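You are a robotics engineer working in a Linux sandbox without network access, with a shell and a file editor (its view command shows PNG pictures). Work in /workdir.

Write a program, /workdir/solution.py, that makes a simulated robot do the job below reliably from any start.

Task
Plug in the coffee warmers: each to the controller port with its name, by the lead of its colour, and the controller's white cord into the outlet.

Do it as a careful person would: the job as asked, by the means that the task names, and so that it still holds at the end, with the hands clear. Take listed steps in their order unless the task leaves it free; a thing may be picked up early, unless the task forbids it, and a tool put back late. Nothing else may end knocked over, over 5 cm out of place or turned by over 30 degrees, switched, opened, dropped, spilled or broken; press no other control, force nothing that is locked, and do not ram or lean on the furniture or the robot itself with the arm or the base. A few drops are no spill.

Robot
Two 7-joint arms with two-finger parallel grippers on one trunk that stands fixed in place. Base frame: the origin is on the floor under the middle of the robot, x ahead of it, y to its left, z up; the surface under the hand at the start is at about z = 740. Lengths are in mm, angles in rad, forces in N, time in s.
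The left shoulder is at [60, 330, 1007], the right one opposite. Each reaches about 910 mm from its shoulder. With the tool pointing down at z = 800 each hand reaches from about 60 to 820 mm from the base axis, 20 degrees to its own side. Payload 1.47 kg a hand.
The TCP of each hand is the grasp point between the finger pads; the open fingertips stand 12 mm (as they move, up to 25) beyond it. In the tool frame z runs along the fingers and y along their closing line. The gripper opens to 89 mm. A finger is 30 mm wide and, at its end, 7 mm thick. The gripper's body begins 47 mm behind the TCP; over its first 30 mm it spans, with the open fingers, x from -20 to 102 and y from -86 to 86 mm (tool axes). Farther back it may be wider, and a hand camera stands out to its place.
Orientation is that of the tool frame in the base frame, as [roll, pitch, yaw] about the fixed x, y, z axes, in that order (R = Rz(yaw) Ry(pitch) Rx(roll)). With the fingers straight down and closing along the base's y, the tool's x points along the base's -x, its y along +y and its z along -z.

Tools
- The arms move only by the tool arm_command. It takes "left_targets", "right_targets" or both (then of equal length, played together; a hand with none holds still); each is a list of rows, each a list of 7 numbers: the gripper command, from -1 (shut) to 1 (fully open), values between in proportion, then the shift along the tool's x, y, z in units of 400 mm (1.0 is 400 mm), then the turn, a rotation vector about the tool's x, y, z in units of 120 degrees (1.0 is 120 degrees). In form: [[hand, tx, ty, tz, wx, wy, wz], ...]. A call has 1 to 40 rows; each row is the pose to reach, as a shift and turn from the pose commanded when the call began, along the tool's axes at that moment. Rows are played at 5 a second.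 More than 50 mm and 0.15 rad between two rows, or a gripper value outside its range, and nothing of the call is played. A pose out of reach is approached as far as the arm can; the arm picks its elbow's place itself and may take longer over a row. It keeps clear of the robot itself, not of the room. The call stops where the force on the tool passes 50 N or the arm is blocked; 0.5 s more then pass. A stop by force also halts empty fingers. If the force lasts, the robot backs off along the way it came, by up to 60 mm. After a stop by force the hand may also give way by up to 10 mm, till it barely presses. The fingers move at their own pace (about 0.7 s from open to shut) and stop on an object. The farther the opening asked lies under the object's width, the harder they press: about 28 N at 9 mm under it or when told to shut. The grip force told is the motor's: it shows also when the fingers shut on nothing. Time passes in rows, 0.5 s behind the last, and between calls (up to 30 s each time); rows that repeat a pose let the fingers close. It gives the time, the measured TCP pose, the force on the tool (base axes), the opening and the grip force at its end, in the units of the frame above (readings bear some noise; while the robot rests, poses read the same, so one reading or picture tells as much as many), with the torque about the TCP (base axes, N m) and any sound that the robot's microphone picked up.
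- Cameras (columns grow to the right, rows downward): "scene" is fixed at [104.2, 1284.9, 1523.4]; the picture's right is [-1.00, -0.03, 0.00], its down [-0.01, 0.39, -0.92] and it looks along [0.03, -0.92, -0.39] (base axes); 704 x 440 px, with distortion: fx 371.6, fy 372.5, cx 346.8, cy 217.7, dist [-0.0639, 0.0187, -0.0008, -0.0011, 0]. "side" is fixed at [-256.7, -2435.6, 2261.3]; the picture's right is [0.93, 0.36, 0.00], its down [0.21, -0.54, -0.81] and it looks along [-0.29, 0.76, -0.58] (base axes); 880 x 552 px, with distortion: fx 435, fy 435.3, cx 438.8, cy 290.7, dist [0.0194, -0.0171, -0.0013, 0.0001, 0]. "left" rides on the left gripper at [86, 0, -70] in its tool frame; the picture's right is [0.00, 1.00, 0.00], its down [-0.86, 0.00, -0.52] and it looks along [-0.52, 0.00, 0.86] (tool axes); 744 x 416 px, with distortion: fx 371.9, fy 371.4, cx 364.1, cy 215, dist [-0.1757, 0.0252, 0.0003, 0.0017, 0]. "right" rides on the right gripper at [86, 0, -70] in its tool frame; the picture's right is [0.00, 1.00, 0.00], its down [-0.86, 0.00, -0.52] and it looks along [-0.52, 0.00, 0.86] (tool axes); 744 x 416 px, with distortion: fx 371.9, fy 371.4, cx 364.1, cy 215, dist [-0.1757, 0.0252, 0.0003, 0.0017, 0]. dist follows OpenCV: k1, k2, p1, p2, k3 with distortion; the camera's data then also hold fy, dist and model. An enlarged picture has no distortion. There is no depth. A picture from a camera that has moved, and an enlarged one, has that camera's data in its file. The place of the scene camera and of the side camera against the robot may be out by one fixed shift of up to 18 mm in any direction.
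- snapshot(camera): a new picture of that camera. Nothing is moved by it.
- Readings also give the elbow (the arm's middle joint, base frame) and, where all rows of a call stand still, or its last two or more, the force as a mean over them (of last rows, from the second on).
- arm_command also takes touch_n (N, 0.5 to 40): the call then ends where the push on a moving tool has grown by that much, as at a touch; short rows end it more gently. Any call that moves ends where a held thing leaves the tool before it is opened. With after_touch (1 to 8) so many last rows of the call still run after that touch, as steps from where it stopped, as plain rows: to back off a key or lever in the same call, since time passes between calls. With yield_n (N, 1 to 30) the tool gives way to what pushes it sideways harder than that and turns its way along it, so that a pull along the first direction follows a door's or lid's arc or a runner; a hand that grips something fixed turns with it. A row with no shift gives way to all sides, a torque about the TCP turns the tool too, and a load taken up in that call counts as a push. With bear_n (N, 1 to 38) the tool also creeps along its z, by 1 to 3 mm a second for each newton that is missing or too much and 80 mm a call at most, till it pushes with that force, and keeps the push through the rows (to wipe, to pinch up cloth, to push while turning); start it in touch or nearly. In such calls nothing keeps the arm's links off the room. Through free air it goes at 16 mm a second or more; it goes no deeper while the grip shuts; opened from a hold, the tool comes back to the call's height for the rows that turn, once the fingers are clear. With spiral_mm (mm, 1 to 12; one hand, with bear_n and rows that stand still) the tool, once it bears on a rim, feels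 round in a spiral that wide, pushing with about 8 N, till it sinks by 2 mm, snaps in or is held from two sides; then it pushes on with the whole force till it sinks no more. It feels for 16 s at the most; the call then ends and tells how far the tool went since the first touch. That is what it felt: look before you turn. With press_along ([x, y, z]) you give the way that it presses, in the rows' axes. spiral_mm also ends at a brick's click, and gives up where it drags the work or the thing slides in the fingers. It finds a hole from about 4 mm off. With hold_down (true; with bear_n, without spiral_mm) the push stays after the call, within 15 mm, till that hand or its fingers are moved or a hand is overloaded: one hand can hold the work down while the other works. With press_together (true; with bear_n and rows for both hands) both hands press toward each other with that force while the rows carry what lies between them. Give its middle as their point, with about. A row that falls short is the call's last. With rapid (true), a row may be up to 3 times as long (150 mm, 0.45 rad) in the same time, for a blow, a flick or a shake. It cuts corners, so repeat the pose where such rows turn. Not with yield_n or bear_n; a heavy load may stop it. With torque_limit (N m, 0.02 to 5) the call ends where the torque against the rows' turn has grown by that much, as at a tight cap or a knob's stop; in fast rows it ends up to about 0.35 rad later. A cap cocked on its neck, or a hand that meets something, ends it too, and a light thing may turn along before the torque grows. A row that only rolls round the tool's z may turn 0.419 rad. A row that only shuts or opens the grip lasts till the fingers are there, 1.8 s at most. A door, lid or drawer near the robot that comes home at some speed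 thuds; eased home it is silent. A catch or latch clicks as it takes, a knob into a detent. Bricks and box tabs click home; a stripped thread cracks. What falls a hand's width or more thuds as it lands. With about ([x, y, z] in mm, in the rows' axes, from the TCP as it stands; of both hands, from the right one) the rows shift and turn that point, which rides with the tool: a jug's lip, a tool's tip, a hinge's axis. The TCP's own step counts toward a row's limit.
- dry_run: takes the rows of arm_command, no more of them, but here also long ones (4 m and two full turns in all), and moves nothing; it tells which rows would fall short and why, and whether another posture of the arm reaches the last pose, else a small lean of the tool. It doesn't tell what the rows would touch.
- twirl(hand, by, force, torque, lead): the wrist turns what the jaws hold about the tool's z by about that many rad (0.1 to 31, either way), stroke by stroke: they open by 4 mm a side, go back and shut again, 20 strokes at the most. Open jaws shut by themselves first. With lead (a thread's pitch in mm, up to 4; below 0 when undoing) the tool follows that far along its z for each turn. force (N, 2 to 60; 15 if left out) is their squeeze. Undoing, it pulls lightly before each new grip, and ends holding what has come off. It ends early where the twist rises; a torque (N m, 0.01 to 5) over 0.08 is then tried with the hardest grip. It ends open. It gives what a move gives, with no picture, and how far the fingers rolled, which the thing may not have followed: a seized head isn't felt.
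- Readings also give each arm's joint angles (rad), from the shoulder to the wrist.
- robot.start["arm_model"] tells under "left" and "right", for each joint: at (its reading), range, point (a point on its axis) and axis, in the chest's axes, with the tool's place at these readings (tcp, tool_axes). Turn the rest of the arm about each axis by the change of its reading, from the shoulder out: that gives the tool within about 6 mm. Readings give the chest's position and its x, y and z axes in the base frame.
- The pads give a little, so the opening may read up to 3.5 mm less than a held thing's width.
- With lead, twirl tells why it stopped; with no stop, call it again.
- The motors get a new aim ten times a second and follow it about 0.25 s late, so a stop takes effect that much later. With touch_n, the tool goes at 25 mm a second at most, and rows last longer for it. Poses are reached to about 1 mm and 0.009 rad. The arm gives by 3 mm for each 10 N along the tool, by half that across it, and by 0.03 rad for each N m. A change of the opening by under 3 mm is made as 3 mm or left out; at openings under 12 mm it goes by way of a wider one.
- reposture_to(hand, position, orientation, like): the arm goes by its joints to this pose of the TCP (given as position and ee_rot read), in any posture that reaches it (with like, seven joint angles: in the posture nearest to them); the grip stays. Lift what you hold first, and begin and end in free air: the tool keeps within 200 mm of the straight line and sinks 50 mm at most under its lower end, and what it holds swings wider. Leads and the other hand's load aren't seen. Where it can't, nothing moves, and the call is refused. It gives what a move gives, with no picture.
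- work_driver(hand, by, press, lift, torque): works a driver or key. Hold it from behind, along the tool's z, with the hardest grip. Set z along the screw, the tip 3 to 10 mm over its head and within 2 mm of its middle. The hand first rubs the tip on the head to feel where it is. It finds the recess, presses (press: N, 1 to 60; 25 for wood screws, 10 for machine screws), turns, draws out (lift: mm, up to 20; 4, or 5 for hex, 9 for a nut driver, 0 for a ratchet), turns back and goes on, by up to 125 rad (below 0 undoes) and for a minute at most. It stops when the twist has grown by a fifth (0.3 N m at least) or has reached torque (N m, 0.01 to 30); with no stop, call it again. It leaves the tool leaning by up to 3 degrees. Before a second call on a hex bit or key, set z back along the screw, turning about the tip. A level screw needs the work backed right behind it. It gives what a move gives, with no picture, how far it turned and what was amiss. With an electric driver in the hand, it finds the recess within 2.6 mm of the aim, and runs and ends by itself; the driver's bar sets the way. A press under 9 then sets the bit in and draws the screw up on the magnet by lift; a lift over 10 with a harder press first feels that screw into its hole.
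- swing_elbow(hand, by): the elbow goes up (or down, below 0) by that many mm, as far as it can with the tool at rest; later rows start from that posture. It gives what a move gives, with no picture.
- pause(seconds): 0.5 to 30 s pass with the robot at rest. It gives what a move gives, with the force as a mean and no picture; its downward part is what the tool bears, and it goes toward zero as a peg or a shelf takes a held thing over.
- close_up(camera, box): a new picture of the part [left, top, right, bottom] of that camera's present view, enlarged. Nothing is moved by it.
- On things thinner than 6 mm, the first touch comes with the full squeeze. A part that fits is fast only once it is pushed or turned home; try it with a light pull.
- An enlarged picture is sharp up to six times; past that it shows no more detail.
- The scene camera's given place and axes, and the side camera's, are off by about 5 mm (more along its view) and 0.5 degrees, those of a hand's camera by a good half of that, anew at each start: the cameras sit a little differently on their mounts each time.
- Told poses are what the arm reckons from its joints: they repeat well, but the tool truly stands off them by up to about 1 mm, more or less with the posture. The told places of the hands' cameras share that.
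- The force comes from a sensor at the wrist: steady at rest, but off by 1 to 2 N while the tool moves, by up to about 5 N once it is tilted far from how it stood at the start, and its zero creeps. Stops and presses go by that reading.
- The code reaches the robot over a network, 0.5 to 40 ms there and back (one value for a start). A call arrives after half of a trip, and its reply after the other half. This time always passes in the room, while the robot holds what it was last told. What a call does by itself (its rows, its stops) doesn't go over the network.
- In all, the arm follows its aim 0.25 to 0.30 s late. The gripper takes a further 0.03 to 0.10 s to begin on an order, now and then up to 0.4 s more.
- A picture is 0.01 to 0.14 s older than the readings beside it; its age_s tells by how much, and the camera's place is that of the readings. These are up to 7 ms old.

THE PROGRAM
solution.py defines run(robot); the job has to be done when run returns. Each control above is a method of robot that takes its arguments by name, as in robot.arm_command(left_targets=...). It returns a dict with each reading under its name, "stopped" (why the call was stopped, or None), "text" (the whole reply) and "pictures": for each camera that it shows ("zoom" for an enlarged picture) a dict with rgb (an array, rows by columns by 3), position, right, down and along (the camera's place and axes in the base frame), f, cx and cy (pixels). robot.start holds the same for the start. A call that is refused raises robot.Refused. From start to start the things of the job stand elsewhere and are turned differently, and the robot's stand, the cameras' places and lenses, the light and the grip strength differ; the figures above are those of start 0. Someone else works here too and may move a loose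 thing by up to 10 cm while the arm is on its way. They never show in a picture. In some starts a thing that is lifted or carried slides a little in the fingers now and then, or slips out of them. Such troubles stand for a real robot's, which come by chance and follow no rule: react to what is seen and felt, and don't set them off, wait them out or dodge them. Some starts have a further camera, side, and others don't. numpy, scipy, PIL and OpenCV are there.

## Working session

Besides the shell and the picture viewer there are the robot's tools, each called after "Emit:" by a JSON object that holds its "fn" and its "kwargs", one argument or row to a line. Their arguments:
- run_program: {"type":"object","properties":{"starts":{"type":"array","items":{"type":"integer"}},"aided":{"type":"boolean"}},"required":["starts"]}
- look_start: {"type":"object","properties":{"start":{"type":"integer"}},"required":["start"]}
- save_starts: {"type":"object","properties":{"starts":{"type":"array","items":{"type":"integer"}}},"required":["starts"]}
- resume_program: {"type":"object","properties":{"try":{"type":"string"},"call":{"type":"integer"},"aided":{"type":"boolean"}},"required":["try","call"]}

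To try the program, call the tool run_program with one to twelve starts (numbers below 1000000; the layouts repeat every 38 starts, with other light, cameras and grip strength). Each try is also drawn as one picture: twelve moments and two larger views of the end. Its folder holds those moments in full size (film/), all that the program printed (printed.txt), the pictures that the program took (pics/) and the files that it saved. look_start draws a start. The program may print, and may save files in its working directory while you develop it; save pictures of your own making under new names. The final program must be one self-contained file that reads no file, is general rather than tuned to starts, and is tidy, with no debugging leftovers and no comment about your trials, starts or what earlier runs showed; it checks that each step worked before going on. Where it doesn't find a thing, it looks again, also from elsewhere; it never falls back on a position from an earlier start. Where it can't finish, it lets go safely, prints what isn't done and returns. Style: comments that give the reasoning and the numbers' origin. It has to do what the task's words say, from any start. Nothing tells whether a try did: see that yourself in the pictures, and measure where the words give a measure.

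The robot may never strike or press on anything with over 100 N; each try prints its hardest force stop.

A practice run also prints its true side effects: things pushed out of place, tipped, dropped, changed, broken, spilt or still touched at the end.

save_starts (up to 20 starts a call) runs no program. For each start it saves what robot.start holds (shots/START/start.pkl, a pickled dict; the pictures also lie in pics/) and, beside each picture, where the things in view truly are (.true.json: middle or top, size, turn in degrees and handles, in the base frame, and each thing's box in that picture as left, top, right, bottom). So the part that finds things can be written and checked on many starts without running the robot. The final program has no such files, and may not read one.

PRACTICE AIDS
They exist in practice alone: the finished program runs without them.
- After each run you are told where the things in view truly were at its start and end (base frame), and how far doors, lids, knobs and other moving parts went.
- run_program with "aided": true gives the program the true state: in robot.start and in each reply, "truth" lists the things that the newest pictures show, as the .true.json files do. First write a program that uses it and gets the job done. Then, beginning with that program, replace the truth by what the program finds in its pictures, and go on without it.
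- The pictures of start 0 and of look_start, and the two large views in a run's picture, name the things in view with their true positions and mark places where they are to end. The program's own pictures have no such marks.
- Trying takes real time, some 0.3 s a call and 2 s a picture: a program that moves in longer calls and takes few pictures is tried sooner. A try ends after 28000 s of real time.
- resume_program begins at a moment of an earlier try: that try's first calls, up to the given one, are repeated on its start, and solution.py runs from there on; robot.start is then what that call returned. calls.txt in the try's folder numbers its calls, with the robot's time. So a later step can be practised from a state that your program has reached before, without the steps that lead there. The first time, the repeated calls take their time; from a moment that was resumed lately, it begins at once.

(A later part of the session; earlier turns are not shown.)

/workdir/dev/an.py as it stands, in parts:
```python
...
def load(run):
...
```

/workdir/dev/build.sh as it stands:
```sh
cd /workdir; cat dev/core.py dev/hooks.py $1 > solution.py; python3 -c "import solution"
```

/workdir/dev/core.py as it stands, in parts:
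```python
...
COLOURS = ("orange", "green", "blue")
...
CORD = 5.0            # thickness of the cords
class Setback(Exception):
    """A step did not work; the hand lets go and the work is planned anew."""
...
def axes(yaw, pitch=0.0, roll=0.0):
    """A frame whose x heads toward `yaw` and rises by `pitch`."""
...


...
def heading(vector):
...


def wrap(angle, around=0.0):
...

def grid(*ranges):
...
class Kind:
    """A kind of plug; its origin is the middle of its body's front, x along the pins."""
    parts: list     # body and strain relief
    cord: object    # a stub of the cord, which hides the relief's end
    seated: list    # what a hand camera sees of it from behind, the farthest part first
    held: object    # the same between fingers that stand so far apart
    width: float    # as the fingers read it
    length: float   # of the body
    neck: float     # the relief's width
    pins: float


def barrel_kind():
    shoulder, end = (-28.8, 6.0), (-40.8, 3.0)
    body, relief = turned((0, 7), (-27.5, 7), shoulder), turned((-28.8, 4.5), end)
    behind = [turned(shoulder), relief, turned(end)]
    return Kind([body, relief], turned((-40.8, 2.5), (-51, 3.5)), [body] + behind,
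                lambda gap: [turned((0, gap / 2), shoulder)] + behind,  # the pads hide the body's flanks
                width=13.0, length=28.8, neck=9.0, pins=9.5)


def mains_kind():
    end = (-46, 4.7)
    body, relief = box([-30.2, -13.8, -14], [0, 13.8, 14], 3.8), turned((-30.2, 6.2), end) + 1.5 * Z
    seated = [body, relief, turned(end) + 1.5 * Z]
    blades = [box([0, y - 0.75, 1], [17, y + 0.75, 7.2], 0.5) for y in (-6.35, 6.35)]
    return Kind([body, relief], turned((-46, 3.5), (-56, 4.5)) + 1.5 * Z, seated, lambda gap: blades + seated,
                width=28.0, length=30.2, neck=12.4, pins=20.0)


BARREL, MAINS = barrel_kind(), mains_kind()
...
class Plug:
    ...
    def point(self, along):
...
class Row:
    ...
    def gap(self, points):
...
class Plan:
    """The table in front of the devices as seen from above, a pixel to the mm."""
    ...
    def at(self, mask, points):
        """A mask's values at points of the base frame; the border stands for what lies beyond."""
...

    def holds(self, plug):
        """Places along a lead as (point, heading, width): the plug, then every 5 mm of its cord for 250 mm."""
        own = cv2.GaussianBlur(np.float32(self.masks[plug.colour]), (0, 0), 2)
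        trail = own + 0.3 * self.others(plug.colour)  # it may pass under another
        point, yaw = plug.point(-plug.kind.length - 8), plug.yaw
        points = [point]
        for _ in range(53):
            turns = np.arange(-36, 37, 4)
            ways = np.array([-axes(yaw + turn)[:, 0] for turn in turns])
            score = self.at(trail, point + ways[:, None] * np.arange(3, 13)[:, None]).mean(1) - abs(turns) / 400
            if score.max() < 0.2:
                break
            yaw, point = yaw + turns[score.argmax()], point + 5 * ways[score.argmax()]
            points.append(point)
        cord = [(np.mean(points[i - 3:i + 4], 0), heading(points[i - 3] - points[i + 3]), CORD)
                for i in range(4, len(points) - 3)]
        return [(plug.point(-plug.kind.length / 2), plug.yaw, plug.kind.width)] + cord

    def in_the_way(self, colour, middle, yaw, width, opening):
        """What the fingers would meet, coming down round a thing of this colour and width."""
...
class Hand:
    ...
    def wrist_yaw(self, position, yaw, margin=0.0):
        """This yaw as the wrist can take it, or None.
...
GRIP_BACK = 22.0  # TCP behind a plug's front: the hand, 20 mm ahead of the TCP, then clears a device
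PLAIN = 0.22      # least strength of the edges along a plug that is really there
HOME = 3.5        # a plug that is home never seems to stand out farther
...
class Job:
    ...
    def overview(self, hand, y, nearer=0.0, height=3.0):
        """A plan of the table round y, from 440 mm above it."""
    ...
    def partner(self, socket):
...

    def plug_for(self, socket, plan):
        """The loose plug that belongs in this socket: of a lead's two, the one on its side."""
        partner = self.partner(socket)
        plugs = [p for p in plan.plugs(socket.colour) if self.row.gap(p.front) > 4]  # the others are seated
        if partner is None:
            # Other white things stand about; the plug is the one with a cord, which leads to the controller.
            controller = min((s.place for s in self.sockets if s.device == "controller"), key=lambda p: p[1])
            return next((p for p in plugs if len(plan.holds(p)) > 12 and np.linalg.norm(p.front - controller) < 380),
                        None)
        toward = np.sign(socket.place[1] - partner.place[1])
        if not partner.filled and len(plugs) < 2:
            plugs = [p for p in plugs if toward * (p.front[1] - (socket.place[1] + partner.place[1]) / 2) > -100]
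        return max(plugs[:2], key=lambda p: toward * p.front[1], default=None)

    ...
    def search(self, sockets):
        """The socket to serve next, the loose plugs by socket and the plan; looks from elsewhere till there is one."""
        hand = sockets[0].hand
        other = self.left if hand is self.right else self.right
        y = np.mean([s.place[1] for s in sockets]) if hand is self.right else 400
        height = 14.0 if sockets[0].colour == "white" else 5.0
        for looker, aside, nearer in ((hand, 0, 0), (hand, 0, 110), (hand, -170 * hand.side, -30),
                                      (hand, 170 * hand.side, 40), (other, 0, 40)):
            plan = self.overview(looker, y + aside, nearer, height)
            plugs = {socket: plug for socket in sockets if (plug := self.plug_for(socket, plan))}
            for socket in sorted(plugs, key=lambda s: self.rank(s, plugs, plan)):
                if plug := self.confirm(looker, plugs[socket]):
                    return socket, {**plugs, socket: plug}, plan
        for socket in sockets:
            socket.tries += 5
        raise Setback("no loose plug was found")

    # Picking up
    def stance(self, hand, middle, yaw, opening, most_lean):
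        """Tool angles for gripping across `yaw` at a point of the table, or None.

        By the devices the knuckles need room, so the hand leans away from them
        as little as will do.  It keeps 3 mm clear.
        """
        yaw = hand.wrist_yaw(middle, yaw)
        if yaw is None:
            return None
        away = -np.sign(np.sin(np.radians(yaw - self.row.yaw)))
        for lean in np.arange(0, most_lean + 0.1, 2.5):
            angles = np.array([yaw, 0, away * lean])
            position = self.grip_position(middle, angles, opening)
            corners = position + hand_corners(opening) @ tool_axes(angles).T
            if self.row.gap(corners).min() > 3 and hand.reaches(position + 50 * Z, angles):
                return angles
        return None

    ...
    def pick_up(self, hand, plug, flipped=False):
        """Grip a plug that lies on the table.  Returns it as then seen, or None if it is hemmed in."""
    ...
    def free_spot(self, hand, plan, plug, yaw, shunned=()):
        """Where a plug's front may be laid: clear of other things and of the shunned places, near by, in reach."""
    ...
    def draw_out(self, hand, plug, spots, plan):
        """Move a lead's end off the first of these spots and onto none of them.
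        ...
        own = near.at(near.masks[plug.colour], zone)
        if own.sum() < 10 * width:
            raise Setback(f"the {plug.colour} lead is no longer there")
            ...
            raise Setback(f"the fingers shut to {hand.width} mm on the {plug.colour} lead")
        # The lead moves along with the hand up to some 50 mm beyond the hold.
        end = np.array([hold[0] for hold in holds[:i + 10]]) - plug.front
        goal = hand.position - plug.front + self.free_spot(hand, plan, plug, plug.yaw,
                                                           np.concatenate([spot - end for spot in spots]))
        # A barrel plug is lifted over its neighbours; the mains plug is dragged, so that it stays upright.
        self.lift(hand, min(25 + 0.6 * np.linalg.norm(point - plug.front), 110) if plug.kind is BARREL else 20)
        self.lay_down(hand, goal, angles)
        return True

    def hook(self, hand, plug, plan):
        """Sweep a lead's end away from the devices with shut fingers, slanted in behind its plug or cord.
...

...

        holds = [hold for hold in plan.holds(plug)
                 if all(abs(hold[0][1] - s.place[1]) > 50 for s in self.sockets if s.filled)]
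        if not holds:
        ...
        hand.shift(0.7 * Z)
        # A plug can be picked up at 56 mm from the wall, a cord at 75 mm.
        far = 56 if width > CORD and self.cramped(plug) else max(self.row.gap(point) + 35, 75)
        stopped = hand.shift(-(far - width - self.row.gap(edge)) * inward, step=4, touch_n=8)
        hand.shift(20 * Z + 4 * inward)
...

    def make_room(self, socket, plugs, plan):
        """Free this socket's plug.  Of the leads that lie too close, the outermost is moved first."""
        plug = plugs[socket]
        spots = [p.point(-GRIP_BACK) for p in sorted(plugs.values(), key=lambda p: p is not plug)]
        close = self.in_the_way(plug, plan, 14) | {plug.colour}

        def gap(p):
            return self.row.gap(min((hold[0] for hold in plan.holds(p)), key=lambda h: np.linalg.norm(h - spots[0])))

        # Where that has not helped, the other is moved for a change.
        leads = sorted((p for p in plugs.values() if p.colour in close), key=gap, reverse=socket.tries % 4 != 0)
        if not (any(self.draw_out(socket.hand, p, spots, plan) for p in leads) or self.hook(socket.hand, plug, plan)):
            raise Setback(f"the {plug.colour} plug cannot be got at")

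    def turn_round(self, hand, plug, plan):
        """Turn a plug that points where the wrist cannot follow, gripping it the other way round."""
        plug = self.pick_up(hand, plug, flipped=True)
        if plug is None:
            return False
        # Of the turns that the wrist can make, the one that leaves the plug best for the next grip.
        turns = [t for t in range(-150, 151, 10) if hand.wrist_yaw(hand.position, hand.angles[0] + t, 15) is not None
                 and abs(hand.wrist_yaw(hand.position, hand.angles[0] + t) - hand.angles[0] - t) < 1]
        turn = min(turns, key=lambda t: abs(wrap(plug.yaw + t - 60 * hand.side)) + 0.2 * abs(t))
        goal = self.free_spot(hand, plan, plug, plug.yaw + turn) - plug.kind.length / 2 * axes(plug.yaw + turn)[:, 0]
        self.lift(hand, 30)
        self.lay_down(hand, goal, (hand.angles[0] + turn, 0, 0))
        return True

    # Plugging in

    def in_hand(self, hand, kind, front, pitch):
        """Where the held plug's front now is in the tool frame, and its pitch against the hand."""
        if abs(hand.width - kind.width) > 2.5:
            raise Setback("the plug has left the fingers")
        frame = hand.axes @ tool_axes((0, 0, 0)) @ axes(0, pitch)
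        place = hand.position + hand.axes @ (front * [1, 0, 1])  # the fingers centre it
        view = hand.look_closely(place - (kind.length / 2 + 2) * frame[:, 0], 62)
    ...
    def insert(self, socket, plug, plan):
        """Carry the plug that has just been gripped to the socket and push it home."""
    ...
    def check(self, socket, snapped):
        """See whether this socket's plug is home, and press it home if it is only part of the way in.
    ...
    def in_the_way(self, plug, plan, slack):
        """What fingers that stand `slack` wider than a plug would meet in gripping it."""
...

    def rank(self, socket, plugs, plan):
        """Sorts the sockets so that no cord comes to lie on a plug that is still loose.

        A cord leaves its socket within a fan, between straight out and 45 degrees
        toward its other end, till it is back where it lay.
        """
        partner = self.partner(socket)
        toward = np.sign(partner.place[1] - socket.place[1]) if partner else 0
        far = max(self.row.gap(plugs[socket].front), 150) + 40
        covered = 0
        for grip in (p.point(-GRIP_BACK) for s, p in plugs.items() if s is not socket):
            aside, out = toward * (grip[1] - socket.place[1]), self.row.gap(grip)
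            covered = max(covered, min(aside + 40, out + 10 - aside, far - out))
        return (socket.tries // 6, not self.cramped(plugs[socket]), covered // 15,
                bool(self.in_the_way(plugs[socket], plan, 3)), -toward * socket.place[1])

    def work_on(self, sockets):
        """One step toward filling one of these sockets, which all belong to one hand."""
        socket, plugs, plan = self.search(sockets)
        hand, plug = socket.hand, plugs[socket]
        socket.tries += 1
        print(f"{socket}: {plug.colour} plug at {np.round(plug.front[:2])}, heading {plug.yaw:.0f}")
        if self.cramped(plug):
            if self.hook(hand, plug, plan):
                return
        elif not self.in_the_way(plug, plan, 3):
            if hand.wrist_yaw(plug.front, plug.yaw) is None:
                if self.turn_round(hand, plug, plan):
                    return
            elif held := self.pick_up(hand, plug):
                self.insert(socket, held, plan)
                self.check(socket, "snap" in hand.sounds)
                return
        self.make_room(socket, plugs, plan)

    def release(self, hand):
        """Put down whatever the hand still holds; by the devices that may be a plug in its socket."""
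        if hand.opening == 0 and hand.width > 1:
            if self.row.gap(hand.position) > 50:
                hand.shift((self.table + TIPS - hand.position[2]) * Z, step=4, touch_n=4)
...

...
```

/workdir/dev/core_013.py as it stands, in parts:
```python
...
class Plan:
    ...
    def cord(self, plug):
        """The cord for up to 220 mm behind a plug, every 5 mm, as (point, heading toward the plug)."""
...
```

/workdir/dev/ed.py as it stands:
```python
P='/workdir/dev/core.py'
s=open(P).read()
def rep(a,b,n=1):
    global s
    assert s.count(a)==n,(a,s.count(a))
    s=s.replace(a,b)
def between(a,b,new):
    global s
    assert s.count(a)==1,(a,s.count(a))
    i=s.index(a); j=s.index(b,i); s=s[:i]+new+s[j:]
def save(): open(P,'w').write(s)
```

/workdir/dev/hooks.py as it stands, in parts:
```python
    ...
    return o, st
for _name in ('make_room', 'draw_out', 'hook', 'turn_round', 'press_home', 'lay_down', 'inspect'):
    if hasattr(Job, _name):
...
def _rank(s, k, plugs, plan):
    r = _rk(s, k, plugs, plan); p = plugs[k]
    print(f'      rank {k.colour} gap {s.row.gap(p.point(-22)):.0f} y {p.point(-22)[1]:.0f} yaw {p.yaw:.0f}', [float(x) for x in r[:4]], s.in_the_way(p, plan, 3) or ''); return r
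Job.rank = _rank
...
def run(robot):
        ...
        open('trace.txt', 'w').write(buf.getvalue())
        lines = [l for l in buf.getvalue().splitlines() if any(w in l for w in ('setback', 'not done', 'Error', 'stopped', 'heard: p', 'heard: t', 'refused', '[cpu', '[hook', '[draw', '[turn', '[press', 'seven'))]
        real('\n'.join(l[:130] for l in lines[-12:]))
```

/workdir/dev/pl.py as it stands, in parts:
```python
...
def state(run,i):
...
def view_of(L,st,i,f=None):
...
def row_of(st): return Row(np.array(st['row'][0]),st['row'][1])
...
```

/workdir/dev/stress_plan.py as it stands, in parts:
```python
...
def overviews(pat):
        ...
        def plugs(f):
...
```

```bash
cd /workdir && cat > dev/t7.py <<'E'
from stress_plan import *
import copy
def plugs2(self, colour, half=0.5, thr=0.9, bridge=0, deep=0.55, grow=0):
        kind = MAINS if colour == "white" else BARREL
        own = self.masks[colour]
        r, h = kind.width / 2, kind.length / 2
        leads=np.any([m for c, m in self.masks.items() if c not in (colour, "clutter")], 0)
        if grow: leads=cv2.dilate(np.uint8(leads),np.ones((grow,grow),np.uint8))>0
        leads&=~own
        solid=own
        if bridge: solid=own|(leads&(cv2.dilate(np.uint8(own),cv2.getStructuringElement(2,(bridge,bridge)))>0))
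        depth = cv2.distanceTransform(np.pad(np.uint8(solid), 1), cv2.DIST_L2, 5)[1:-1, 1:-1]
        cores = np.argwhere(depth[::2, ::2] > deep * r) * 2
        if not len(cores): return []
        cores = self.low + np.c_[cores, np.zeros(len(cores))]
        filled = own + half * leads
        zones = [(filled, 1.0, grid(np.linspace(2 - h, h - 2, 7), [-0.72 * r, 0.72 * r], [0])),
                 (filled, 0.4, grid(np.linspace(-h - 28, -h - 6, 6), [0], [0])),
                 (own, -0.5, grid([h + r + 2, h + r + 7], [-0.6 * r, 0, 0.6 * r], [0])),
                 (own, -0.4, grid(np.linspace(-h, h, 5), [-1.2 * r - 3, 1.2 * r + 3], [0])),
                 (own, -0.3, grid([-h - r - 3, -h - r - 8], [-0.4 * r - 4.5, 0.4 * r + 4.5], [0]))]
        yaws = np.arange(-180, 180, 4)
        scores = np.array([sum(weight * self.at(mask, cores[:, None] + zone @ axes(yaw).T).mean(1)
                               for mask, weight, zone in zones) for yaw in yaws])
        found = []
        while scores.max() > thr:
            k, i = np.unravel_index(scores.argmax(), scores.shape)
            near = np.linalg.norm(cores - cores[i], axis=1) < kind.length + 10
            ks, js = np.nonzero((scores > scores.max() - 0.03) & near & (abs(wrap(yaws - yaws[k])) < 30)[:, None])
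            yaw = wrap(yaws[ks], yaws[k]).mean()
            found.append(Plug(colour, cores[js].mean(0) + h * axes(yaw)[:, 0], yaw)); found[-1].score=scores.max()
            scores[:, near] = 0
        return found
rng=np.random.default_rng(0); cases=[]
for run,L,i in list(overviews('022*'))[::3]:
    st=state(run,i); v,P=view_of(L,st,i); row=row_of(st); plan=Plan(v,row,np.array([510.,P[1]]),(520,900),5)
    for c in COLOURS:
        for p in plan.plugs(c):
            if row.gap(p.front)<25 or abs(p.front[1]-P[1])>300: continue
            for k in range(2):
                q=copy.copy(plan); q.masks={n:m.copy() for n,m in plan.masks.items()}
                a=p.yaw+rng.normal()*(10 if k else 50); m=p.point(-14)+rng.uniform(-6,6)*axes(p.yaw)[:,1]; w=int(rng.integers(4,7))
                e=[tuple(np.int32(((m+s*axes(a)[:,0]-plan.low)[1::-1])*16)) for s in (-70,70)]
                ln=lambda w: cv2.line(np.zeros((520,900),np.uint8),*e,1,w,8,4)>0
                q.masks[c]&=~ln(w+1); q.masks[COLOURS[COLOURS.index(c)-1]]|=ln(w-1)
                cases.append((q,c,p,row))
print(len(cases))
L=load('022_start12'); real=[]
for i in (247,253,285):
    st=state('022_start12',i); v,P=view_of(L,st,i); real.append(Plan(v,row_of(st),np.array([510.,P[1]]),(520,900),5))
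for kw in (dict(),dict(grow=3),dict(grow=3,bridge=9),dict(grow=3,bridge=9,thr=0.8),dict(grow=3,bridge=11,thr=0.95,half=0.6),dict(grow=3,bridge=9,thr=0.85)):
    ok=flip=extra=first=0
    for q,c,p,row in cases:
        G=[g for g in plugs2(q,c,**kw) if row.gap(g.front)>4]; R=[g for g in plugs2(q,c) if row.gap(g.front)>4]
        m=[g for g in G if np.linalg.norm(g.point(-14)-p.point(-14))<20]
        if m: ok+=abs(wrap(m[0].yaw-p.yaw))<25; flip+=abs(wrap(m[0].yaw-p.yaw))>=25
        X_=[g for g in G if all(np.linalg.norm(g.point(-14)-r.point(-14))>20 for r in R+[p])]
        extra+=bool(X_); first+=bool(X_ and m and X_[0].score>m[0].score)
    print(kw,'ok',ok,'flip',flip,'extra',extra,'extra beats',first,[[(np.round(g.front[:2]).tolist(),round(g.yaw),round(g.score,2)) for g in plugs2(q,'green',**kw) if g.front[0]<695] for q in real])
E
time dev/py dev/t7.py
```

```text
100
{} ok 42 flip 1 extra 0 extra beats 0 [[], [], []]
{'grow': 3} ok 46 flip 3 extra 2 extra beats 0 [[], [], []]
{'grow': 3, 'bridge': 9} ok 87 flip 4 extra 34 extra beats 4 [[], [([581.0, -167.0], 24, np.float64(0.97))], [([558.0, -175.0], -172, np.float64(1.01)), ([553.0, 108.0], 28, np.float64(0.97))]]
{'grow': 3, 'bridge': 9, 'thr': 0.8} ok 94 flip 4 extra 55 extra beats 11 [[([652.0, 158.0], 30, np.float64(0.86)), ([505.0, -32.0], 88, np.float64(0.86))], [([581.0, -167.0], 24, np.float64(0.97)), ([663.0, 155.0], 24, np.float64(0.87))], [([558.0, -175.0], -172, np.float64(1.01)), ([553.0, 108.0], 28, np.float64(0.97)), ([514.0, 94.0], 44, np.float64(0.9))]]
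{'grow': 3, 'bridge': 11, 'thr': 0.95, 'half': 0.6} ok 94 flip 6 extra 56 extra beats 3 [[([503.0, -30.0], 90, np.float64(1.0))], [([499.0, -44.0], 92, np.float64(1.07)), ([556.0, -173.0], -172, np.float64(1.03))], [([553.0, 108.0], 28, np.float64(1.04)), ([558.0, -175.0], -172, np.float64(1.03)), ([606.0, 140.0], -160, np.float64(1.0))]]
{'grow': 3, 'bridge': 9, 'thr': 0.85} ok 91 flip 4 extra 49 extra beats 8 [[([652.0, 158.0], 30, np.float64(0.86)), ([505.0, -32.0], 88, np.float64(0.86))], [([581.0, -167.0], 24, np.float64(0.97)), ([663.0, 155.0], 24, np.float64(0.87))], [([558.0, -175.0], -172, np.float64(1.01)), ([553.0, 108.0], 28, np.float64(0.97)), ([514.0, 94.0], 44, np.float64(0.9))]]
real	0m23.004s
user	0m22.514s
sys	0m0.732s
```

```bash
cd /workdir && cp dev/core.py dev/core_022.py && cat > dev/e1.py <<'E'
from ed import *
# longer holds
rep('''    pins: float


def barrel_kind''','''    pins: float
    tail: float     # so much of its cord may be handled; the rest lies too near the other end


def barrel_kind''')
rep("neck=9.0, pins=9.5)","neck=9.0, pins=9.5, tail=400.0)")
rep("neck=12.4, pins=20.0)","neck=12.4, pins=20.0, tail=200.0)")
rep('''"""Places along a lead as (point, heading, width): the plug, then every 5 mm of its cord for 250 mm."""''',
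    '''"""Places along a lead as (point, heading, width): the plug, then every 5 mm of its cord."""''')
rep("        for _ in range(53):\n","        while 5 * len(points) < plug.kind.tail:\n")
rep('''    def holds(self, plug):
''','''    def ends(self, colour, toward):
        """Guesses at a hidden plug: where each piece of its lead ends toward +y or -y, the farthest first."""
        count, labels = cv2.connectedComponents(np.uint8(self.masks[colour]))
        ends = []
        for label in range(1, count):
            points = self.low + np.pad(np.argwhere(labels == label), ((0, 0), (0, 1)))
            tip = points[np.argmax(toward * points[:, 1])]
            near = points[np.linalg.norm(points - tip, axis=1) < 40]
            ends.append(Plug(colour, tip, heading(tip - near.mean(0))))
        return sorted((end for end in ends if self.has_cord(end)), key=lambda end: -toward * end.front[1])

    def has_cord(self, plug):
        """Whether some 100 mm of cord can be followed from it."""
        return len(self.holds(plug)) > 12

    def holds(self, plug):
''')
rep('''            return next((p for p in plugs if len(plan.holds(p)) > 12 and np.linalg.norm(p.front - controller) < 380),
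                        None)
        toward = np.sign(socket.place[1] - partner.place[1])
''','''            return next((p for p in plugs if plan.has_cord(p) and np.linalg.norm(p.front - controller) < 380), None)
        toward = self.side_of(socket)
''')
rep('''    def plug_for(self, socket, plan):''','''    def side_of(self, socket):
        """Whether it lies toward +y or -y from the other socket of its lead; 0 for the outlet."""
        return np.sign(socket.place[1] - (self.partner(socket) or socket).place[1])

    def plug_for(self, socket, plan):''')
rep('''        """The socket to serve next, the loose plugs by socket and the plan; looks from elsewhere till there is one."""
''','''        """The socket to serve next, the loose plugs by socket and the plan; None if five looks show no plug."""
''')
rep('''                                      (hand, 170 * hand.side, 40), (other, 0, 40)):''','''                                      (hand, -85 * hand.side, 40), (other, 0, 40)):''')
rep('''        for socket in sockets:
            socket.tries += 5
        raise Setback("no loose plug was found")
''','''        return None
''')
rep("        if own.sum() < 10 * width:","        if own.sum() < 10 * CORD:")
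between("        # The lead moves along with the hand up to some 50 mm","        # A barrel plug is lifted over","""        # The lead moves along with the hand up to some 50 mm beyond the hold.
        end = np.array([hold[0] for hold in holds[:i + 10]]) - plug.front
        spot = self.free_spot(hand, plan, plug, plug.yaw, np.concatenate([spot - end for spot in spots]))
        # From a far hold the plug only follows a pull along the cord.
        goal = hand.position + spot - plug.front + 0.25 * (point - plug.front)
        # The bend behind a seated plug gives 40 mm of slack.
        for anchor in (s.place for s in self.sockets if s.filled and s.colour == plug.colour):
            share = (np.linalg.norm(point - anchor) + 40) / np.linalg.norm(goal - anchor)
            goal = anchor + min(share, 1) * (goal - anchor)
""")
rep('''        holds = [hold for hold in plan.holds(plug)
''','''        holds = [hold for hold in plan.holds(plug)[:50]
''')
rep('''        # A plug can be picked up at 56 mm from the wall, a cord at 75 mm.
        far = 56 if width > CORD and self.cramped(plug) else max(self.row.gap(point) + 35, 75)
''','''        far = PLUG_ROOM if width > CORD and self.cramped(plug) else max(self.row.gap(point) + 35, CORD_ROOM)
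''')
rep('''PLAIN = 0.22 ''','''PLUG_ROOM = 56.0  # so far from the devices a plug that lies along them can be picked up, the hand leaning
CORD_ROOM = 75.0  # the same for a cord, the hand upright
PLAIN = 0.22 ''')
between("    def make_room(self, socket, plugs, plan):","    def turn_round(",'''    def make_room(self, socket, plugs, plan):
        """Free this socket's plug.  Of the leads that lie too close, the outermost is moved first.

        A plug that is cramped by the devices is swept out, so it needs the room where it will then lie.
        """
        hand, plug = socket.hand, plugs[socket]
        cramped = self.cramped(plug)
        sweep = cramped * (PLUG_ROOM + 4 - self.row.gap(plug.point(-GRIP_BACK)))
        swept = Plug(plug.colour, plug.front - sweep * self.row.inward, plug.yaw)
        spots = [p.point(-GRIP_BACK) for p in [swept, *plugs.values()] if p is not plug]
        close = self.in_the_way(swept, plan, 14) | {plug.colour}

        def gap(p):
            return self.row.gap(min((hold[0] for hold in plan.holds(p)), key=lambda h: np.linalg.norm(h - spots[0])))

        # Where that has not helped, the other is moved for a change.
        for p in sorted((p for p in plugs.values() if p.colour in close), key=gap, reverse=socket.tries % 4 != 0):
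            if p is plug and cramped and self.hook(hand, plug, plan) or self.draw_out(hand, p, spots, plan):
                return
        if not self.hook(hand, plug, plan):
            raise Setback(f"the {plug.colour} plug cannot be got at")

    def uncover(self, socket):
        """A plug that is nowhere to be seen is in its socket after all, or hidden and is drawn out by its cord."""
        socket.tries += 3
        self.check(socket, snapped=False)
        if socket.filled:
            return
        if socket.kind is BARREL:
            plan = self.overview(socket.hand, socket.place[1])
            for end in plan.ends(socket.colour, self.side_of(socket)):
                if self.draw_out(socket.hand, end, [end.front], plan):
                    return
        raise Setback(f"the {socket.colour} plug was not found")

''')
between("    def rank(self, socket, plugs, plan):","    def release(",'''    def rank(self, socket, plugs, plan):
        """Sorts the sockets so that no loose plug ends up under a lead that is plugged in.

        First come the plugs that need room, as a lead drags along what lies
        against it.  Then those whose cord will cover no other plug: it leaves its
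        socket within a fan, between straight out and 45 degrees toward its other
        end, till it is back where it lay.  What has often failed comes last.
        """
        plug, side = plugs[socket], self.side_of(socket)
        tangled = self.in_the_way(plug, plan, -2) & {p.colour for p in plugs.values()}
        far = max(self.row.gap(plug.front), 150) + 40
        covered = 0
        for grip in (p.point(-GRIP_BACK) for p in plugs.values() if p is not plug):
            aside, out = side * (socket.place[1] - grip[1]), self.row.gap(grip)
            covered = max(covered, min(aside + 40, out + 10 - aside, far - out))
        return (socket.tries // 6, not self.cramped(plug), not tangled, covered // 15,
                bool(self.in_the_way(plug, plan, 3)), side * socket.place[1])

    def work_on(self, sockets):
        """One step toward filling one of these sockets, which all belong to one hand."""
        found = self.search(sockets)
        if found is None:
            self.uncover(min(sockets, key=lambda s: s.tries))
            return
        socket, plugs, plan = found
        hand, plug = socket.hand, plugs[socket]
        socket.tries += 1
        print(f"{socket}: {plug.colour} plug at {np.round(plug.front[:2])}, heading {plug.yaw:.0f}")
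        if not self.cramped(plug) and not self.in_the_way(plug, plan, 3):
            if hand.wrist_yaw(plug.front, plug.yaw) is None:
                if self.turn_round(hand, plug, plan):
                    return
            elif held := self.pick_up(hand, plug):
                self.insert(socket, held, plan)
                self.check(socket, snapped="snap" in hand.sounds)
                return
        self.make_room(socket, plugs, plan)

''')
save()
E
dev/py dev/e1.py
sed -i "s/for _name in ('make_room', /for _name in ('uncover', 'make_room', /; s/for x in r\[:4\]\]/for x in r[:5]]/; s/'\[hook', /'[hook', '[uncover', /" dev/hooks.py
cat dev/resume.py; sh dev/build.sh
```

```text
"""usage: resume.py RUN CALL [extra.py] -> builds solution.py that goes on from that call"""
import sys, pickle, glob, os, numpy as np
run, call = sys.argv[1], int(sys.argv[2])
d = glob.glob(f'/workdir/runs/{run}*')[0]
st = pickle.load(open(d + '/states.pkl', 'rb'))
state = st[max([c for c in st if c <= call] or [min(st)])]
L = pickle.load(open(d + '/log.pkl', 'rb'))
s0 = L[0][2]
keep = dict(arm_model=s0['arm_model'], pics={k: dict(f=float(p['f']), cx=float(p['cx']), cy=float(p['cy'])) for k, p in s0['pictures'].items()},
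            post={n: list(map(float, s0[f'{n}_joint angles'])) for n in ('left', 'right')})
def plain(o):
    if isinstance(o, dict): return {k: plain(v) for k, v in o.items()}
    if isinstance(o, (list, tuple, np.ndarray)): return [plain(v) for v in o]
    if isinstance(o, np.generic): return o.item()
    return o
txt = f'''
_RS = {plain(state)!r}
_RK = {plain(keep)!r}
_BASE[0] = {call}
_ji = Job.__init__
def _init(s, robot):
    robot.start = dict(robot.start, arm_model=_RK['arm_model'], pictures={{k: dict(v, rgb=np.zeros((416, 744, 3), np.uint8)) for k, v in _RK['pics'].items()}})
    _ji(s, robot)
    for h in (s.left, s.right):
        for k, v in _RS['hands'][h.name].items(): setattr(h, k, np.array(v) if isinstance(v, list) else v)
        h.read(robot.start)
    s.row = Row(np.array(_RS['row'][0]), _RS['row'][1])
    s.sockets = [Socket(c, d, np.array(p), getattr(s, h), f) for c, d, p, h, f in _RS['sockets']]
Job.__init__ = _init
Job.survey = lambda s: None
'''
if len(sys.argv) > 3: txt += open(sys.argv[3]).read()
open('/tmp/_resume.py', 'w').write(txt)
os.system('sh /workdir/dev/build.sh /tmp/_resume.py')
print(os.path.basename(d), call)
```

```bash
cd /workdir && ls && wc -l dev/core.py && sed -n 1,420p dev/core.py
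```

```text
dev
pics
runs
shots
solution.py
start0
view
1327 dev/core.py
"""Plug in three coffee warmers and their controller.

Each warmer is joined to the controller by the lead of its colour; the mains
plug goes in last.  The right hand serves the controller and the outlet, the
left hand the warmers.  Everything is found with the hand cameras, by fitting
the outlines of simple solids to the pictures.

Lengths are in mm, forces in N and angles in degrees.  Sizes of the things were
measured in enlarged pictures; sizes of the hand come from its description and
from touching a wall with it.
"""
from dataclasses import dataclass

import cv2
import numpy as np
from scipy.optimize import least_squares
from scipy.spatial.transform import Rotation

X, Y, Z = np.eye(3)
COLOURS = ("orange", "green", "blue")
NAMES = {"orange": "DECAF", "green": "REGULAR", "blue": "HOT WATER"}

TABLE = 740.0         # as told; refined from the height of the ports
PORT_HEIGHT = 40.0    # ports above the table
OUTLET_HEIGHT = 69.0  # the outlet's axis above the table
ROW_HEIGHT = 125.0    # the outlet box, tallest of the row of devices
TIPS = 25.3           # nearly shut fingertips beyond the TCP
FINGER = 8.4          # thickness of a fingertip with its pad
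OPEN = 89.0
CORD = 5.0            # thickness of the cords


class Setback(Exception):
    """A step did not work; the hand lets go and the work is planned anew."""


# ---------------------------------------------------------------- geometry

def axes(yaw, pitch=0.0, roll=0.0):
    """A frame whose x heads toward `yaw` and rises by `pitch`."""
    return Rotation.from_euler("ZYX", [yaw, -pitch, roll], degrees=True).as_matrix()


def tool_axes(angles):
    """The tool frame: at zero the fingers point down and the camera looks ahead."""
    return axes(*angles) @ np.diag([-1.0, 1.0, -1.0])


def heading(vector):
    return np.degrees(np.arctan2(vector[1], vector[0]))


def wrap(angle, around=0.0):
    return (angle - around + 180) % 360 - 180 + around


def grid(*ranges):
    return np.stack(np.meshgrid(*ranges, indexing="ij"), -1).reshape(-1, len(ranges))


def turned(*profile):
    """Points of a solid turned about x, from its (x, radius) pairs."""
    a = np.linspace(0, 2 * np.pi, 48, endpoint=False)
    return np.concatenate([np.c_[np.full(48, x), r * np.cos(a), r * np.sin(a)] for x, r in profile])


def box(low, high, rounding):
    """Points of a box with rounded edges."""
    u, v = grid(*[np.linspace(0, np.pi / 2, 5)] * 2).T
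    corner = rounding * np.c_[np.cos(u) * np.cos(v), np.sin(u) * np.cos(v), np.sin(v)]
    low, high = np.array(low, float), np.array(high, float)
    signs = grid(*[[-1, 1]] * 3)[:, None]
    return ((low + high) / 2 + signs * ((high - low) / 2 - rounding + corner)).reshape(-1, 3)


@dataclass
class Kind:
    """A kind of plug; its origin is the middle of its body's front, x along the pins."""
    parts: list     # body and strain relief
    cord: object    # a stub of the cord, which hides the relief's end
    seated: list    # what a hand camera sees of it from behind, the farthest part first
    held: object    # the same between fingers that stand so far apart
    width: float    # as the fingers read it
    length: float   # of the body
    neck: float     # the relief's width
    pins: float
    tail: float     # so much of its cord may be handled; the rest lies too near the other end


def barrel_kind():
    shoulder, end = (-28.8, 6.0), (-40.8, 3.0)
    body, relief = turned((0, 7), (-27.5, 7), shoulder), turned((-28.8, 4.5), end)
    behind = [turned(shoulder), relief, turned(end)]
    return Kind([body, relief], turned((-40.8, 2.5), (-51, 3.5)), [body] + behind,
                lambda gap: [turned((0, gap / 2), shoulder)] + behind,  # the pads hide the body's flanks
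                width=13.0, length=28.8, neck=9.0, pins=9.5, tail=400.0)


def mains_kind():
    end = (-46, 4.7)
    body, relief = box([-30.2, -13.8, -14], [0, 13.8, 14], 3.8), turned((-30.2, 6.2), end) + 1.5 * Z
    seated = [body, relief, turned(end) + 1.5 * Z]
    blades = [box([0, y - 0.75, 1], [17, y + 0.75, 7.2], 0.5) for y in (-6.35, 6.35)]
    return Kind([body, relief], turned((-46, 3.5), (-56, 4.5)) + 1.5 * Z, seated, lambda gap: blades + seated,
                width=28.0, length=30.2, neck=12.4, pins=20.0, tail=200.0)


BARREL, MAINS = barrel_kind(), mains_kind()


@dataclass
class Plug:
    colour: str
    front: np.ndarray
    yaw: float
    pitch: float = 0.0

    @property
    def kind(self):
        return MAINS if self.colour == "white" else BARREL

    def point(self, along):
        return self.front + along * axes(self.yaw, self.pitch)[:, 0]


@dataclass(eq=False)
class Socket:
    colour: str
    device: str
    place: np.ndarray
    hand: "Hand"
    standoff: float = None  # how far its plug stands out, once it has one
    tries: int = 0

    @property
    def filled(self):
        return self.standoff is not None

    @property
    def kind(self):
        return MAINS if self.colour == "white" else BARREL

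    def __str__(self):
        return "the outlet" if self.colour == "white" else f"the {self.device}'s {NAMES[self.colour]} port"


@dataclass
class Row:
    """The devices stand in a row; their fronts are taken as one wall."""
    origin: np.ndarray  # a point at its foot, on the table
    yaw: float          # the way into the sockets

    @property
    def inward(self):
        return axes(self.yaw)[:, 0]

    def gap(self, points):
        return (self.origin - points) @ self.inward


# ---------------------------------------------------------------- pictures

class View:
    """A picture with its camera."""

    def __init__(self, picture, shift, gains):
        # The gains take out the colour cast; the common ceiling keeps them from tinting what is overexposed.
        self.rgb = np.minimum(picture["rgb"] * np.float32(gains), np.float32(255 * min(gains)))
        self.eye = np.array(picture["position"], float) + shift
        u, _, v = np.linalg.svd([picture["right"], picture["down"], picture["along"]])
        self.axes = u @ v
        self.focal = np.array([picture["f"], picture.get("fy", picture["f"])])
        self.centre = np.array([picture["cx"], picture["cy"]])
        self.dist = np.array(picture.get("dist", np.zeros(5)), float)

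    def project(self, points):
        p = (points - self.eye) @ self.axes.T
        x, y = (p[..., i] / np.maximum(p[..., 2], 1.0) for i in (0, 1))
        k1, k2, p1, p2, k3 = self.dist
        r2 = np.minimum(x * x + y * y, 3.0)  # the lens model holds only so far out
        radial = 1 + r2 * (k1 + r2 * (k2 + r2 * k3))
        bent = np.stack([x * radial + 2 * p1 * x * y + p2 * (r2 + 2 * x * x),
                         y * radial + 2 * p2 * x * y + p1 * (r2 + 2 * y * y)], -1)
        return bent * self.focal + self.centre

    def hit(self, pixels, origin, normal):
        """Where the rays of these pixels meet a plane."""
        bent = ((pixels - self.centre) / self.focal).reshape(-1, 1, 2)
        flat = cv2.undistortPointsIter(bent, np.eye(3), self.dist, None, None, (3, 30, 1e-7))
        rays = np.c_[flat[:, 0], np.ones(len(flat))] @ self.axes
        return self.eye + rays * ((origin - self.eye) @ normal / (rays @ normal))[:, None]

    def scale(self, point):
        """Pixels to the mm at this point."""
        return self.focal[0] / max((point - self.eye) @ self.axes[2], 20.0)

    def tint(self, colour):
        """How strongly each pixel shows the colour; greys give zero, except for white."""
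        weights = {"orange": (1, 0, -1), "green": (-0.5, 1, -0.5),
                   "blue": (-0.5, -0.5, 1), "white": (1 / 3, 1 / 3, 1 / 3)}[colour]
        return np.maximum(self.rgb @ np.float32(weights), 0)


def sample(image, pixels):
    """The image at these pixels; NaN outside."""
    pixels = pixels.astype(np.float32)
    return cv2.remap(image, pixels[..., 0], pixels[..., 1], cv2.INTER_LINEAR,
                     borderMode=cv2.BORDER_CONSTANT, borderValue=(np.nan,) * 3)


def colour_masks(rgb):
    """The pixels of each lead colour, in a picture with a pixel to the mm.

    A patch ends where it has faded to half its strength nearby, so that blur
    does not widen it; gaps left by highlights are closed.  The green's hues leave
    out olive things.  Too bright a picture turns orange to yellow and blue to cyan.
    """
    hue, saturation, value = cv2.split(cv2.cvtColor(rgb, cv2.COLOR_RGB2HSV))
    chroma = saturation * value
    masks = {}
    for colour, (low, high) in zip(COLOURS, ((10, 66), (103, 170), (176, 250))):
        strength = chroma * ((hue > low) & (hue < high) & (saturation > 0.25))
        mask = (strength > 25) & (strength > 0.45 * cv2.dilate(strength, np.ones((9, 9), np.uint8)))
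        masks[colour] = cv2.morphologyEx(np.uint8(mask), cv2.MORPH_CLOSE, np.ones((3, 3), np.uint8)) > 0
    return masks


def outline(view, parts, covers):
    """Points on the outline of convex parts, 0.6 mm apart, where no other solid overlaps it.

    Each is given as two of the parts' points, its share between them and the outward normal.
    """
    hulls = []
    for solid in parts + covers:
        pixels = view.project(solid)
        order = cv2.convexHull(pixels.astype(np.float32), returnPoints=False)[:, 0]
        side = np.roll(pixels[order], -1, 0) - pixels[order]
        length = np.maximum(np.linalg.norm(side, axis=1), 1e-9)
        hulls.append((order, pixels[order], side, length, side[:, ::-1] * [1, -1] / length[:, None]))
    step = 0.6 * view.scale(parts[0].mean(0))
    found, first = [], 0
    for k, (order, corner, side, length, normal) in enumerate(hulls[:len(parts)]):
        ends = np.cumsum(length)
        along = np.arange(step / 2, ends[-1], step)
        i = np.searchsorted(ends, along)
        share = 1 - (ends[i] - along) / length[i]
        pixels = corner[i] + side[i] * share[:, None]
        free = np.ones(len(pixels), bool)
        for _, corners, _, _, normals in hulls[:k] + hulls[k + 1:]:
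            free &= (pixels @ normals.T - (corners * normals).sum(1)).max(1) > step
        i = i[free]
        found.append((first + order[i], first + np.roll(order, -1)[i], share[free], normal[i]))
        first += len(parts[k])
    return [np.concatenate(column) for column in zip(*found)]


def find_edges(signal, pixels, normals, reach):
    """Offset and contrast of the signal's steepest fall along each normal, within `reach` pixels."""
    blur = max(0.8, reach / 8)
    offsets = np.arange(-np.ceil(reach + 1), np.ceil(reach + 1) + 0.1, 0.5)
    profile = sample(cv2.GaussianBlur(signal, (0, 0), blur),
                     pixels[:, None] + offsets[:, None] * normals[:, None])
    fall = np.nan_to_num(profile[:, :-2] - profile[:, 2:])
    best = np.clip(fall.argmax(1), 1, fall.shape[1] - 2)
    before, peak, after = (fall[np.arange(len(best)), best + d] for d in (-1, 0, 1))
    between = (after - before) / np.maximum(2 * (2 * peak - before - after), 1e-6)
    return offsets[best + 1] + 0.5 * np.clip(between, -1, 1), np.maximum(peak, 0) * blur * 2.5


def fit_outline(view, signal, model, guess, spread, reaches=(4, 2, 1, 0.6)):
    """Move a model till its outline lies on the edges of a signal that is high inside it.

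    `model` gives (parts, covers) for the parameters, which are expected within
    `spread` of `guess`.  Edges are sought within each of the `reaches` (mm) in
    turn.  Returns the parameters and the share of the outline that was met.
    """
    guess, spread = np.array(guess, float), np.array(spread, float)
    x = guess
    for reach in reaches:
        parts, covers = model(x)
        a, b, share, normals = outline(view, parts, covers)
        if len(a) < 10:
            return x, 0.0
        scale = view.scale(parts[0].mean(0))

        def pixels(x):
            corners = view.project(np.concatenate(model(x)[0]))
            return corners[a] + (corners[b] - corners[a]) * share[:, None]

        start = pixels(x)
        edge, contrast = find_edges(signal, start, normals, reach * scale)
        weight = np.minimum(contrast / max(np.median(contrast), 10.0), 1.0)

        def miss(x):
            return (((pixels(x) - start) * normals).sum(1) - edge) / scale

        def residuals(x):
            # Cauchy loss against stray edges; 0.3 as neighbouring points err alike.
            e = miss(x) / max(reach / 5, 0.1)
            return np.r_[0.3 * weight * np.sign(e) * np.sqrt(np.log1p(e * e)), (x - guess) / spread]

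        x = least_squares(residuals, x, x_scale=spread, max_nfev=15).x
    return x, np.mean((np.abs(miss(x)) < max(0.4, 0.7 / scale)) & (contrast > 8))


def placed(solids, origin, frame):
    return [solid @ frame.T + origin for solid in solids]


def fit_lying(view, plug):
    """Refine the pose of a plug on the table; returns it and the share of its outline that was met."""
    def pose(x):
        return Plug(plug.colour, plug.front + x[:3], plug.yaw + x[3], plug.pitch + x[4])

    def model(x):
        p = pose(x)
        *parts, cord = placed(p.kind.parts + [p.kind.cord], p.front, axes(p.yaw, p.pitch))
        return parts, [cord]

    x, met = fit_outline(view, view.tint(plug.colour), model, np.zeros(5), [5, 5, 1.5, 10, 3])
    return pose(x), met


def fit_from_behind(view, layers, cord, front, frame, spread):
    """How far a plug stands from a guessed pose, and how strong the edges along its outline then are.

    The offset is (x, y, z of its front, pitch) in `frame`, expected within
    `spread`.  Between the fingers the plug is in deep shadow, so edges are
    taken in the logarithm of the colours, whichever way they run.  Many fit
    nearly as well as the right ones, so a crowd of poses is bred toward the best.
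    """
    solids = placed(layers + [cord], front, frame)
    points, normals = [], []
    for k, layer in enumerate(layers):
        a, b, share, normal = outline(view, solids[k:k + 1], solids[k + 1:])
        points.append(layer[a] + (layer[b] - layer[a]) * share[:, None])
        normals.append(normal)
    points, normals = np.concatenate(points), np.concatenate(normals)
    # Edge strength across eight directions, stacked into one picture.
    shades = np.log(cv2.GaussianBlur(view.rgb, (0, 0), 1.2) + 8)
    across, down = (cv2.Sobel(shades, -1, *order) * 0.15 for order in ((1, 0), (0, 1)))
    strength = np.concatenate([np.linalg.norm(across * np.cos(a) + down * np.sin(a), axis=2) ** 0.5
                               for a in np.arange(8) * np.pi / 8]).astype(np.float32)
    direction = np.rint(np.arctan2(normals[:, 1], normals[:, 0]) * 8 / np.pi) % 8

    def score(poses):
        turn = np.radians(poses[:, 3, None, None])
        moved = poses[:, None, :3] + points * np.where(Y, 1, np.cos(turn)) - np.cross(Y, points) * np.sin(turn)
        pixels = view.project(moved @ frame.T + front)
        pixels[..., 1] = pixels[..., 1].clip(0, len(shades) - 1) + direction * len(shades)
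        return np.nan_to_num(sample(strength, pixels)).mean(1)

    random = np.random.default_rng(0)
    crowd = np.r_[np.zeros((1, 4)), random.normal(size=(6000, 4)) * spread]
    for generation in range(8):
        best = crowd[np.argsort(0.004 * ((crowd / spread) ** 2).sum(1) - score(crowd))[:60]]
        a, b, c = best[random.integers(60, size=(3, 1500))]
        jitter = random.normal(size=a.shape) * [0.4, 0.2, 0.4, 1] * 0.7 ** generation
        crowd = np.r_[best, a + (b - c) * random.random((1500, 1)) / 2 + jitter]
    return best[0], score(best[:1])[0]


def find_rings(view):
    """Likely places of the coloured rings round the ports, as (score, colour, place).

    Every place at the ports' height is tried: a circle 21 mm across has to be
    coloured nearly all round, and those just inside and outside it far less so.
    A ring scores about 0.6, anything else about 0.
    """
    places = np.append(view.eye[:2], TABLE + PORT_HEIGHT) + grid(np.arange(100, 400, 2), np.arange(-200, 200, 2), [0])
    pixels = view.project(places[:, None] + turned((0, 10.6), (0, 6), (0, 15))[::3])
    found = []
    for colour in COLOURS:
        on, off = np.split(np.nan_to_num(sample(view.tint(colour), pixels)), [16], axis=1)
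        scores = (np.percentile(on, 15, axis=1) - np.percentile(off, 80, axis=1)) / (on.mean(1) + 20)
        found += [(scores[i], colour, places[i]) for i in np.flatnonzero(scores > 0.3)]
    return found


def fit_ring(view, colour, guess):
    """A ring's exact middle, or None.  Its size gives the distance.

    Blur swells the ring outward and inward alike, which cancels when the fits
    to its two edges are weighted by their radii.
    """
    tint = view.tint(colour)
    big, small = 12.15, 9.1
    outer, met = fit_outline(view, tint, lambda x: ([turned((0, big)) + x], []), guess, [10] * 3,
                             (8, 4, 2, 1, 0.6))
    inner, met_in = fit_outline(view, -tint, lambda x: ([turned((0, small)) + x], []), outer, [10] * 3, (1, 0.6))
    return (big * outer + small * inner) / (big + small) if min(met, met_in) > 0.7 else None


# Two slots 12.7 mm apart and the earth hole 12 mm under them, about the axis of a seated plug.
OUTLET_HOLES = [box([-0.01, y - 1.2, 1.4], [0.01, y + 1.2, 8.6], 0.01) for y in (-6.35, 6.35)]
OUTLET_HOLES.append(turned((0, 2.7)) - 7 * Z)


def find_outlet(view, row):
    """The outlet's rough place, or None: its holes are sought in the row's front, drawn flat."""
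    step, half = 0.5, 30  # mm a pixel; half the pattern's width in pixels
    pattern = np.full((2 * half + 1,) * 2, 255, np.uint8)
    for hole in OUTLET_HOLES:
        cv2.fillConvexPoly(pattern, cv2.convexHull(np.int32(np.round(hole[:, :0:-1] / step + half))), 0)
    along, up = np.arange(-300, 300, step), np.arange(-30, 30, step)
    middle = view.eye + row.gap(view.eye) * row.inward
    middle[2] = row.origin[2] + OUTLET_HEIGHT
    points = middle + along[:, None, None] * axes(row.yaw)[:, 1] + up[:, None] * Z
    flat = np.nan_to_num(sample(view.tint("white"), view.project(points)))
    match = cv2.matchTemplate(flat, cv2.GaussianBlur(np.float32(pattern), (0, 0), 1.2), cv2.TM_CCOEFF_NORMED)
    _, score, _, (j, i) = cv2.minMaxLoc(match)
    return points[i + half, j + half] if score > 0.7 else None


def fit_outlet(view, row, guess):
    """The outlet's exact place, or None.  Its plate is about flush with the row."""
    place, met = fit_outline(view, -view.tint("white"), lambda x: (placed(OUTLET_HOLES, x, axes(row.yaw)), []),
                             guess + (row.gap(guess) - 1) * row.inward, [0.3, 5, 5], (3, 2, 1, 0.6))
    return place if met > 0.7 else None
```

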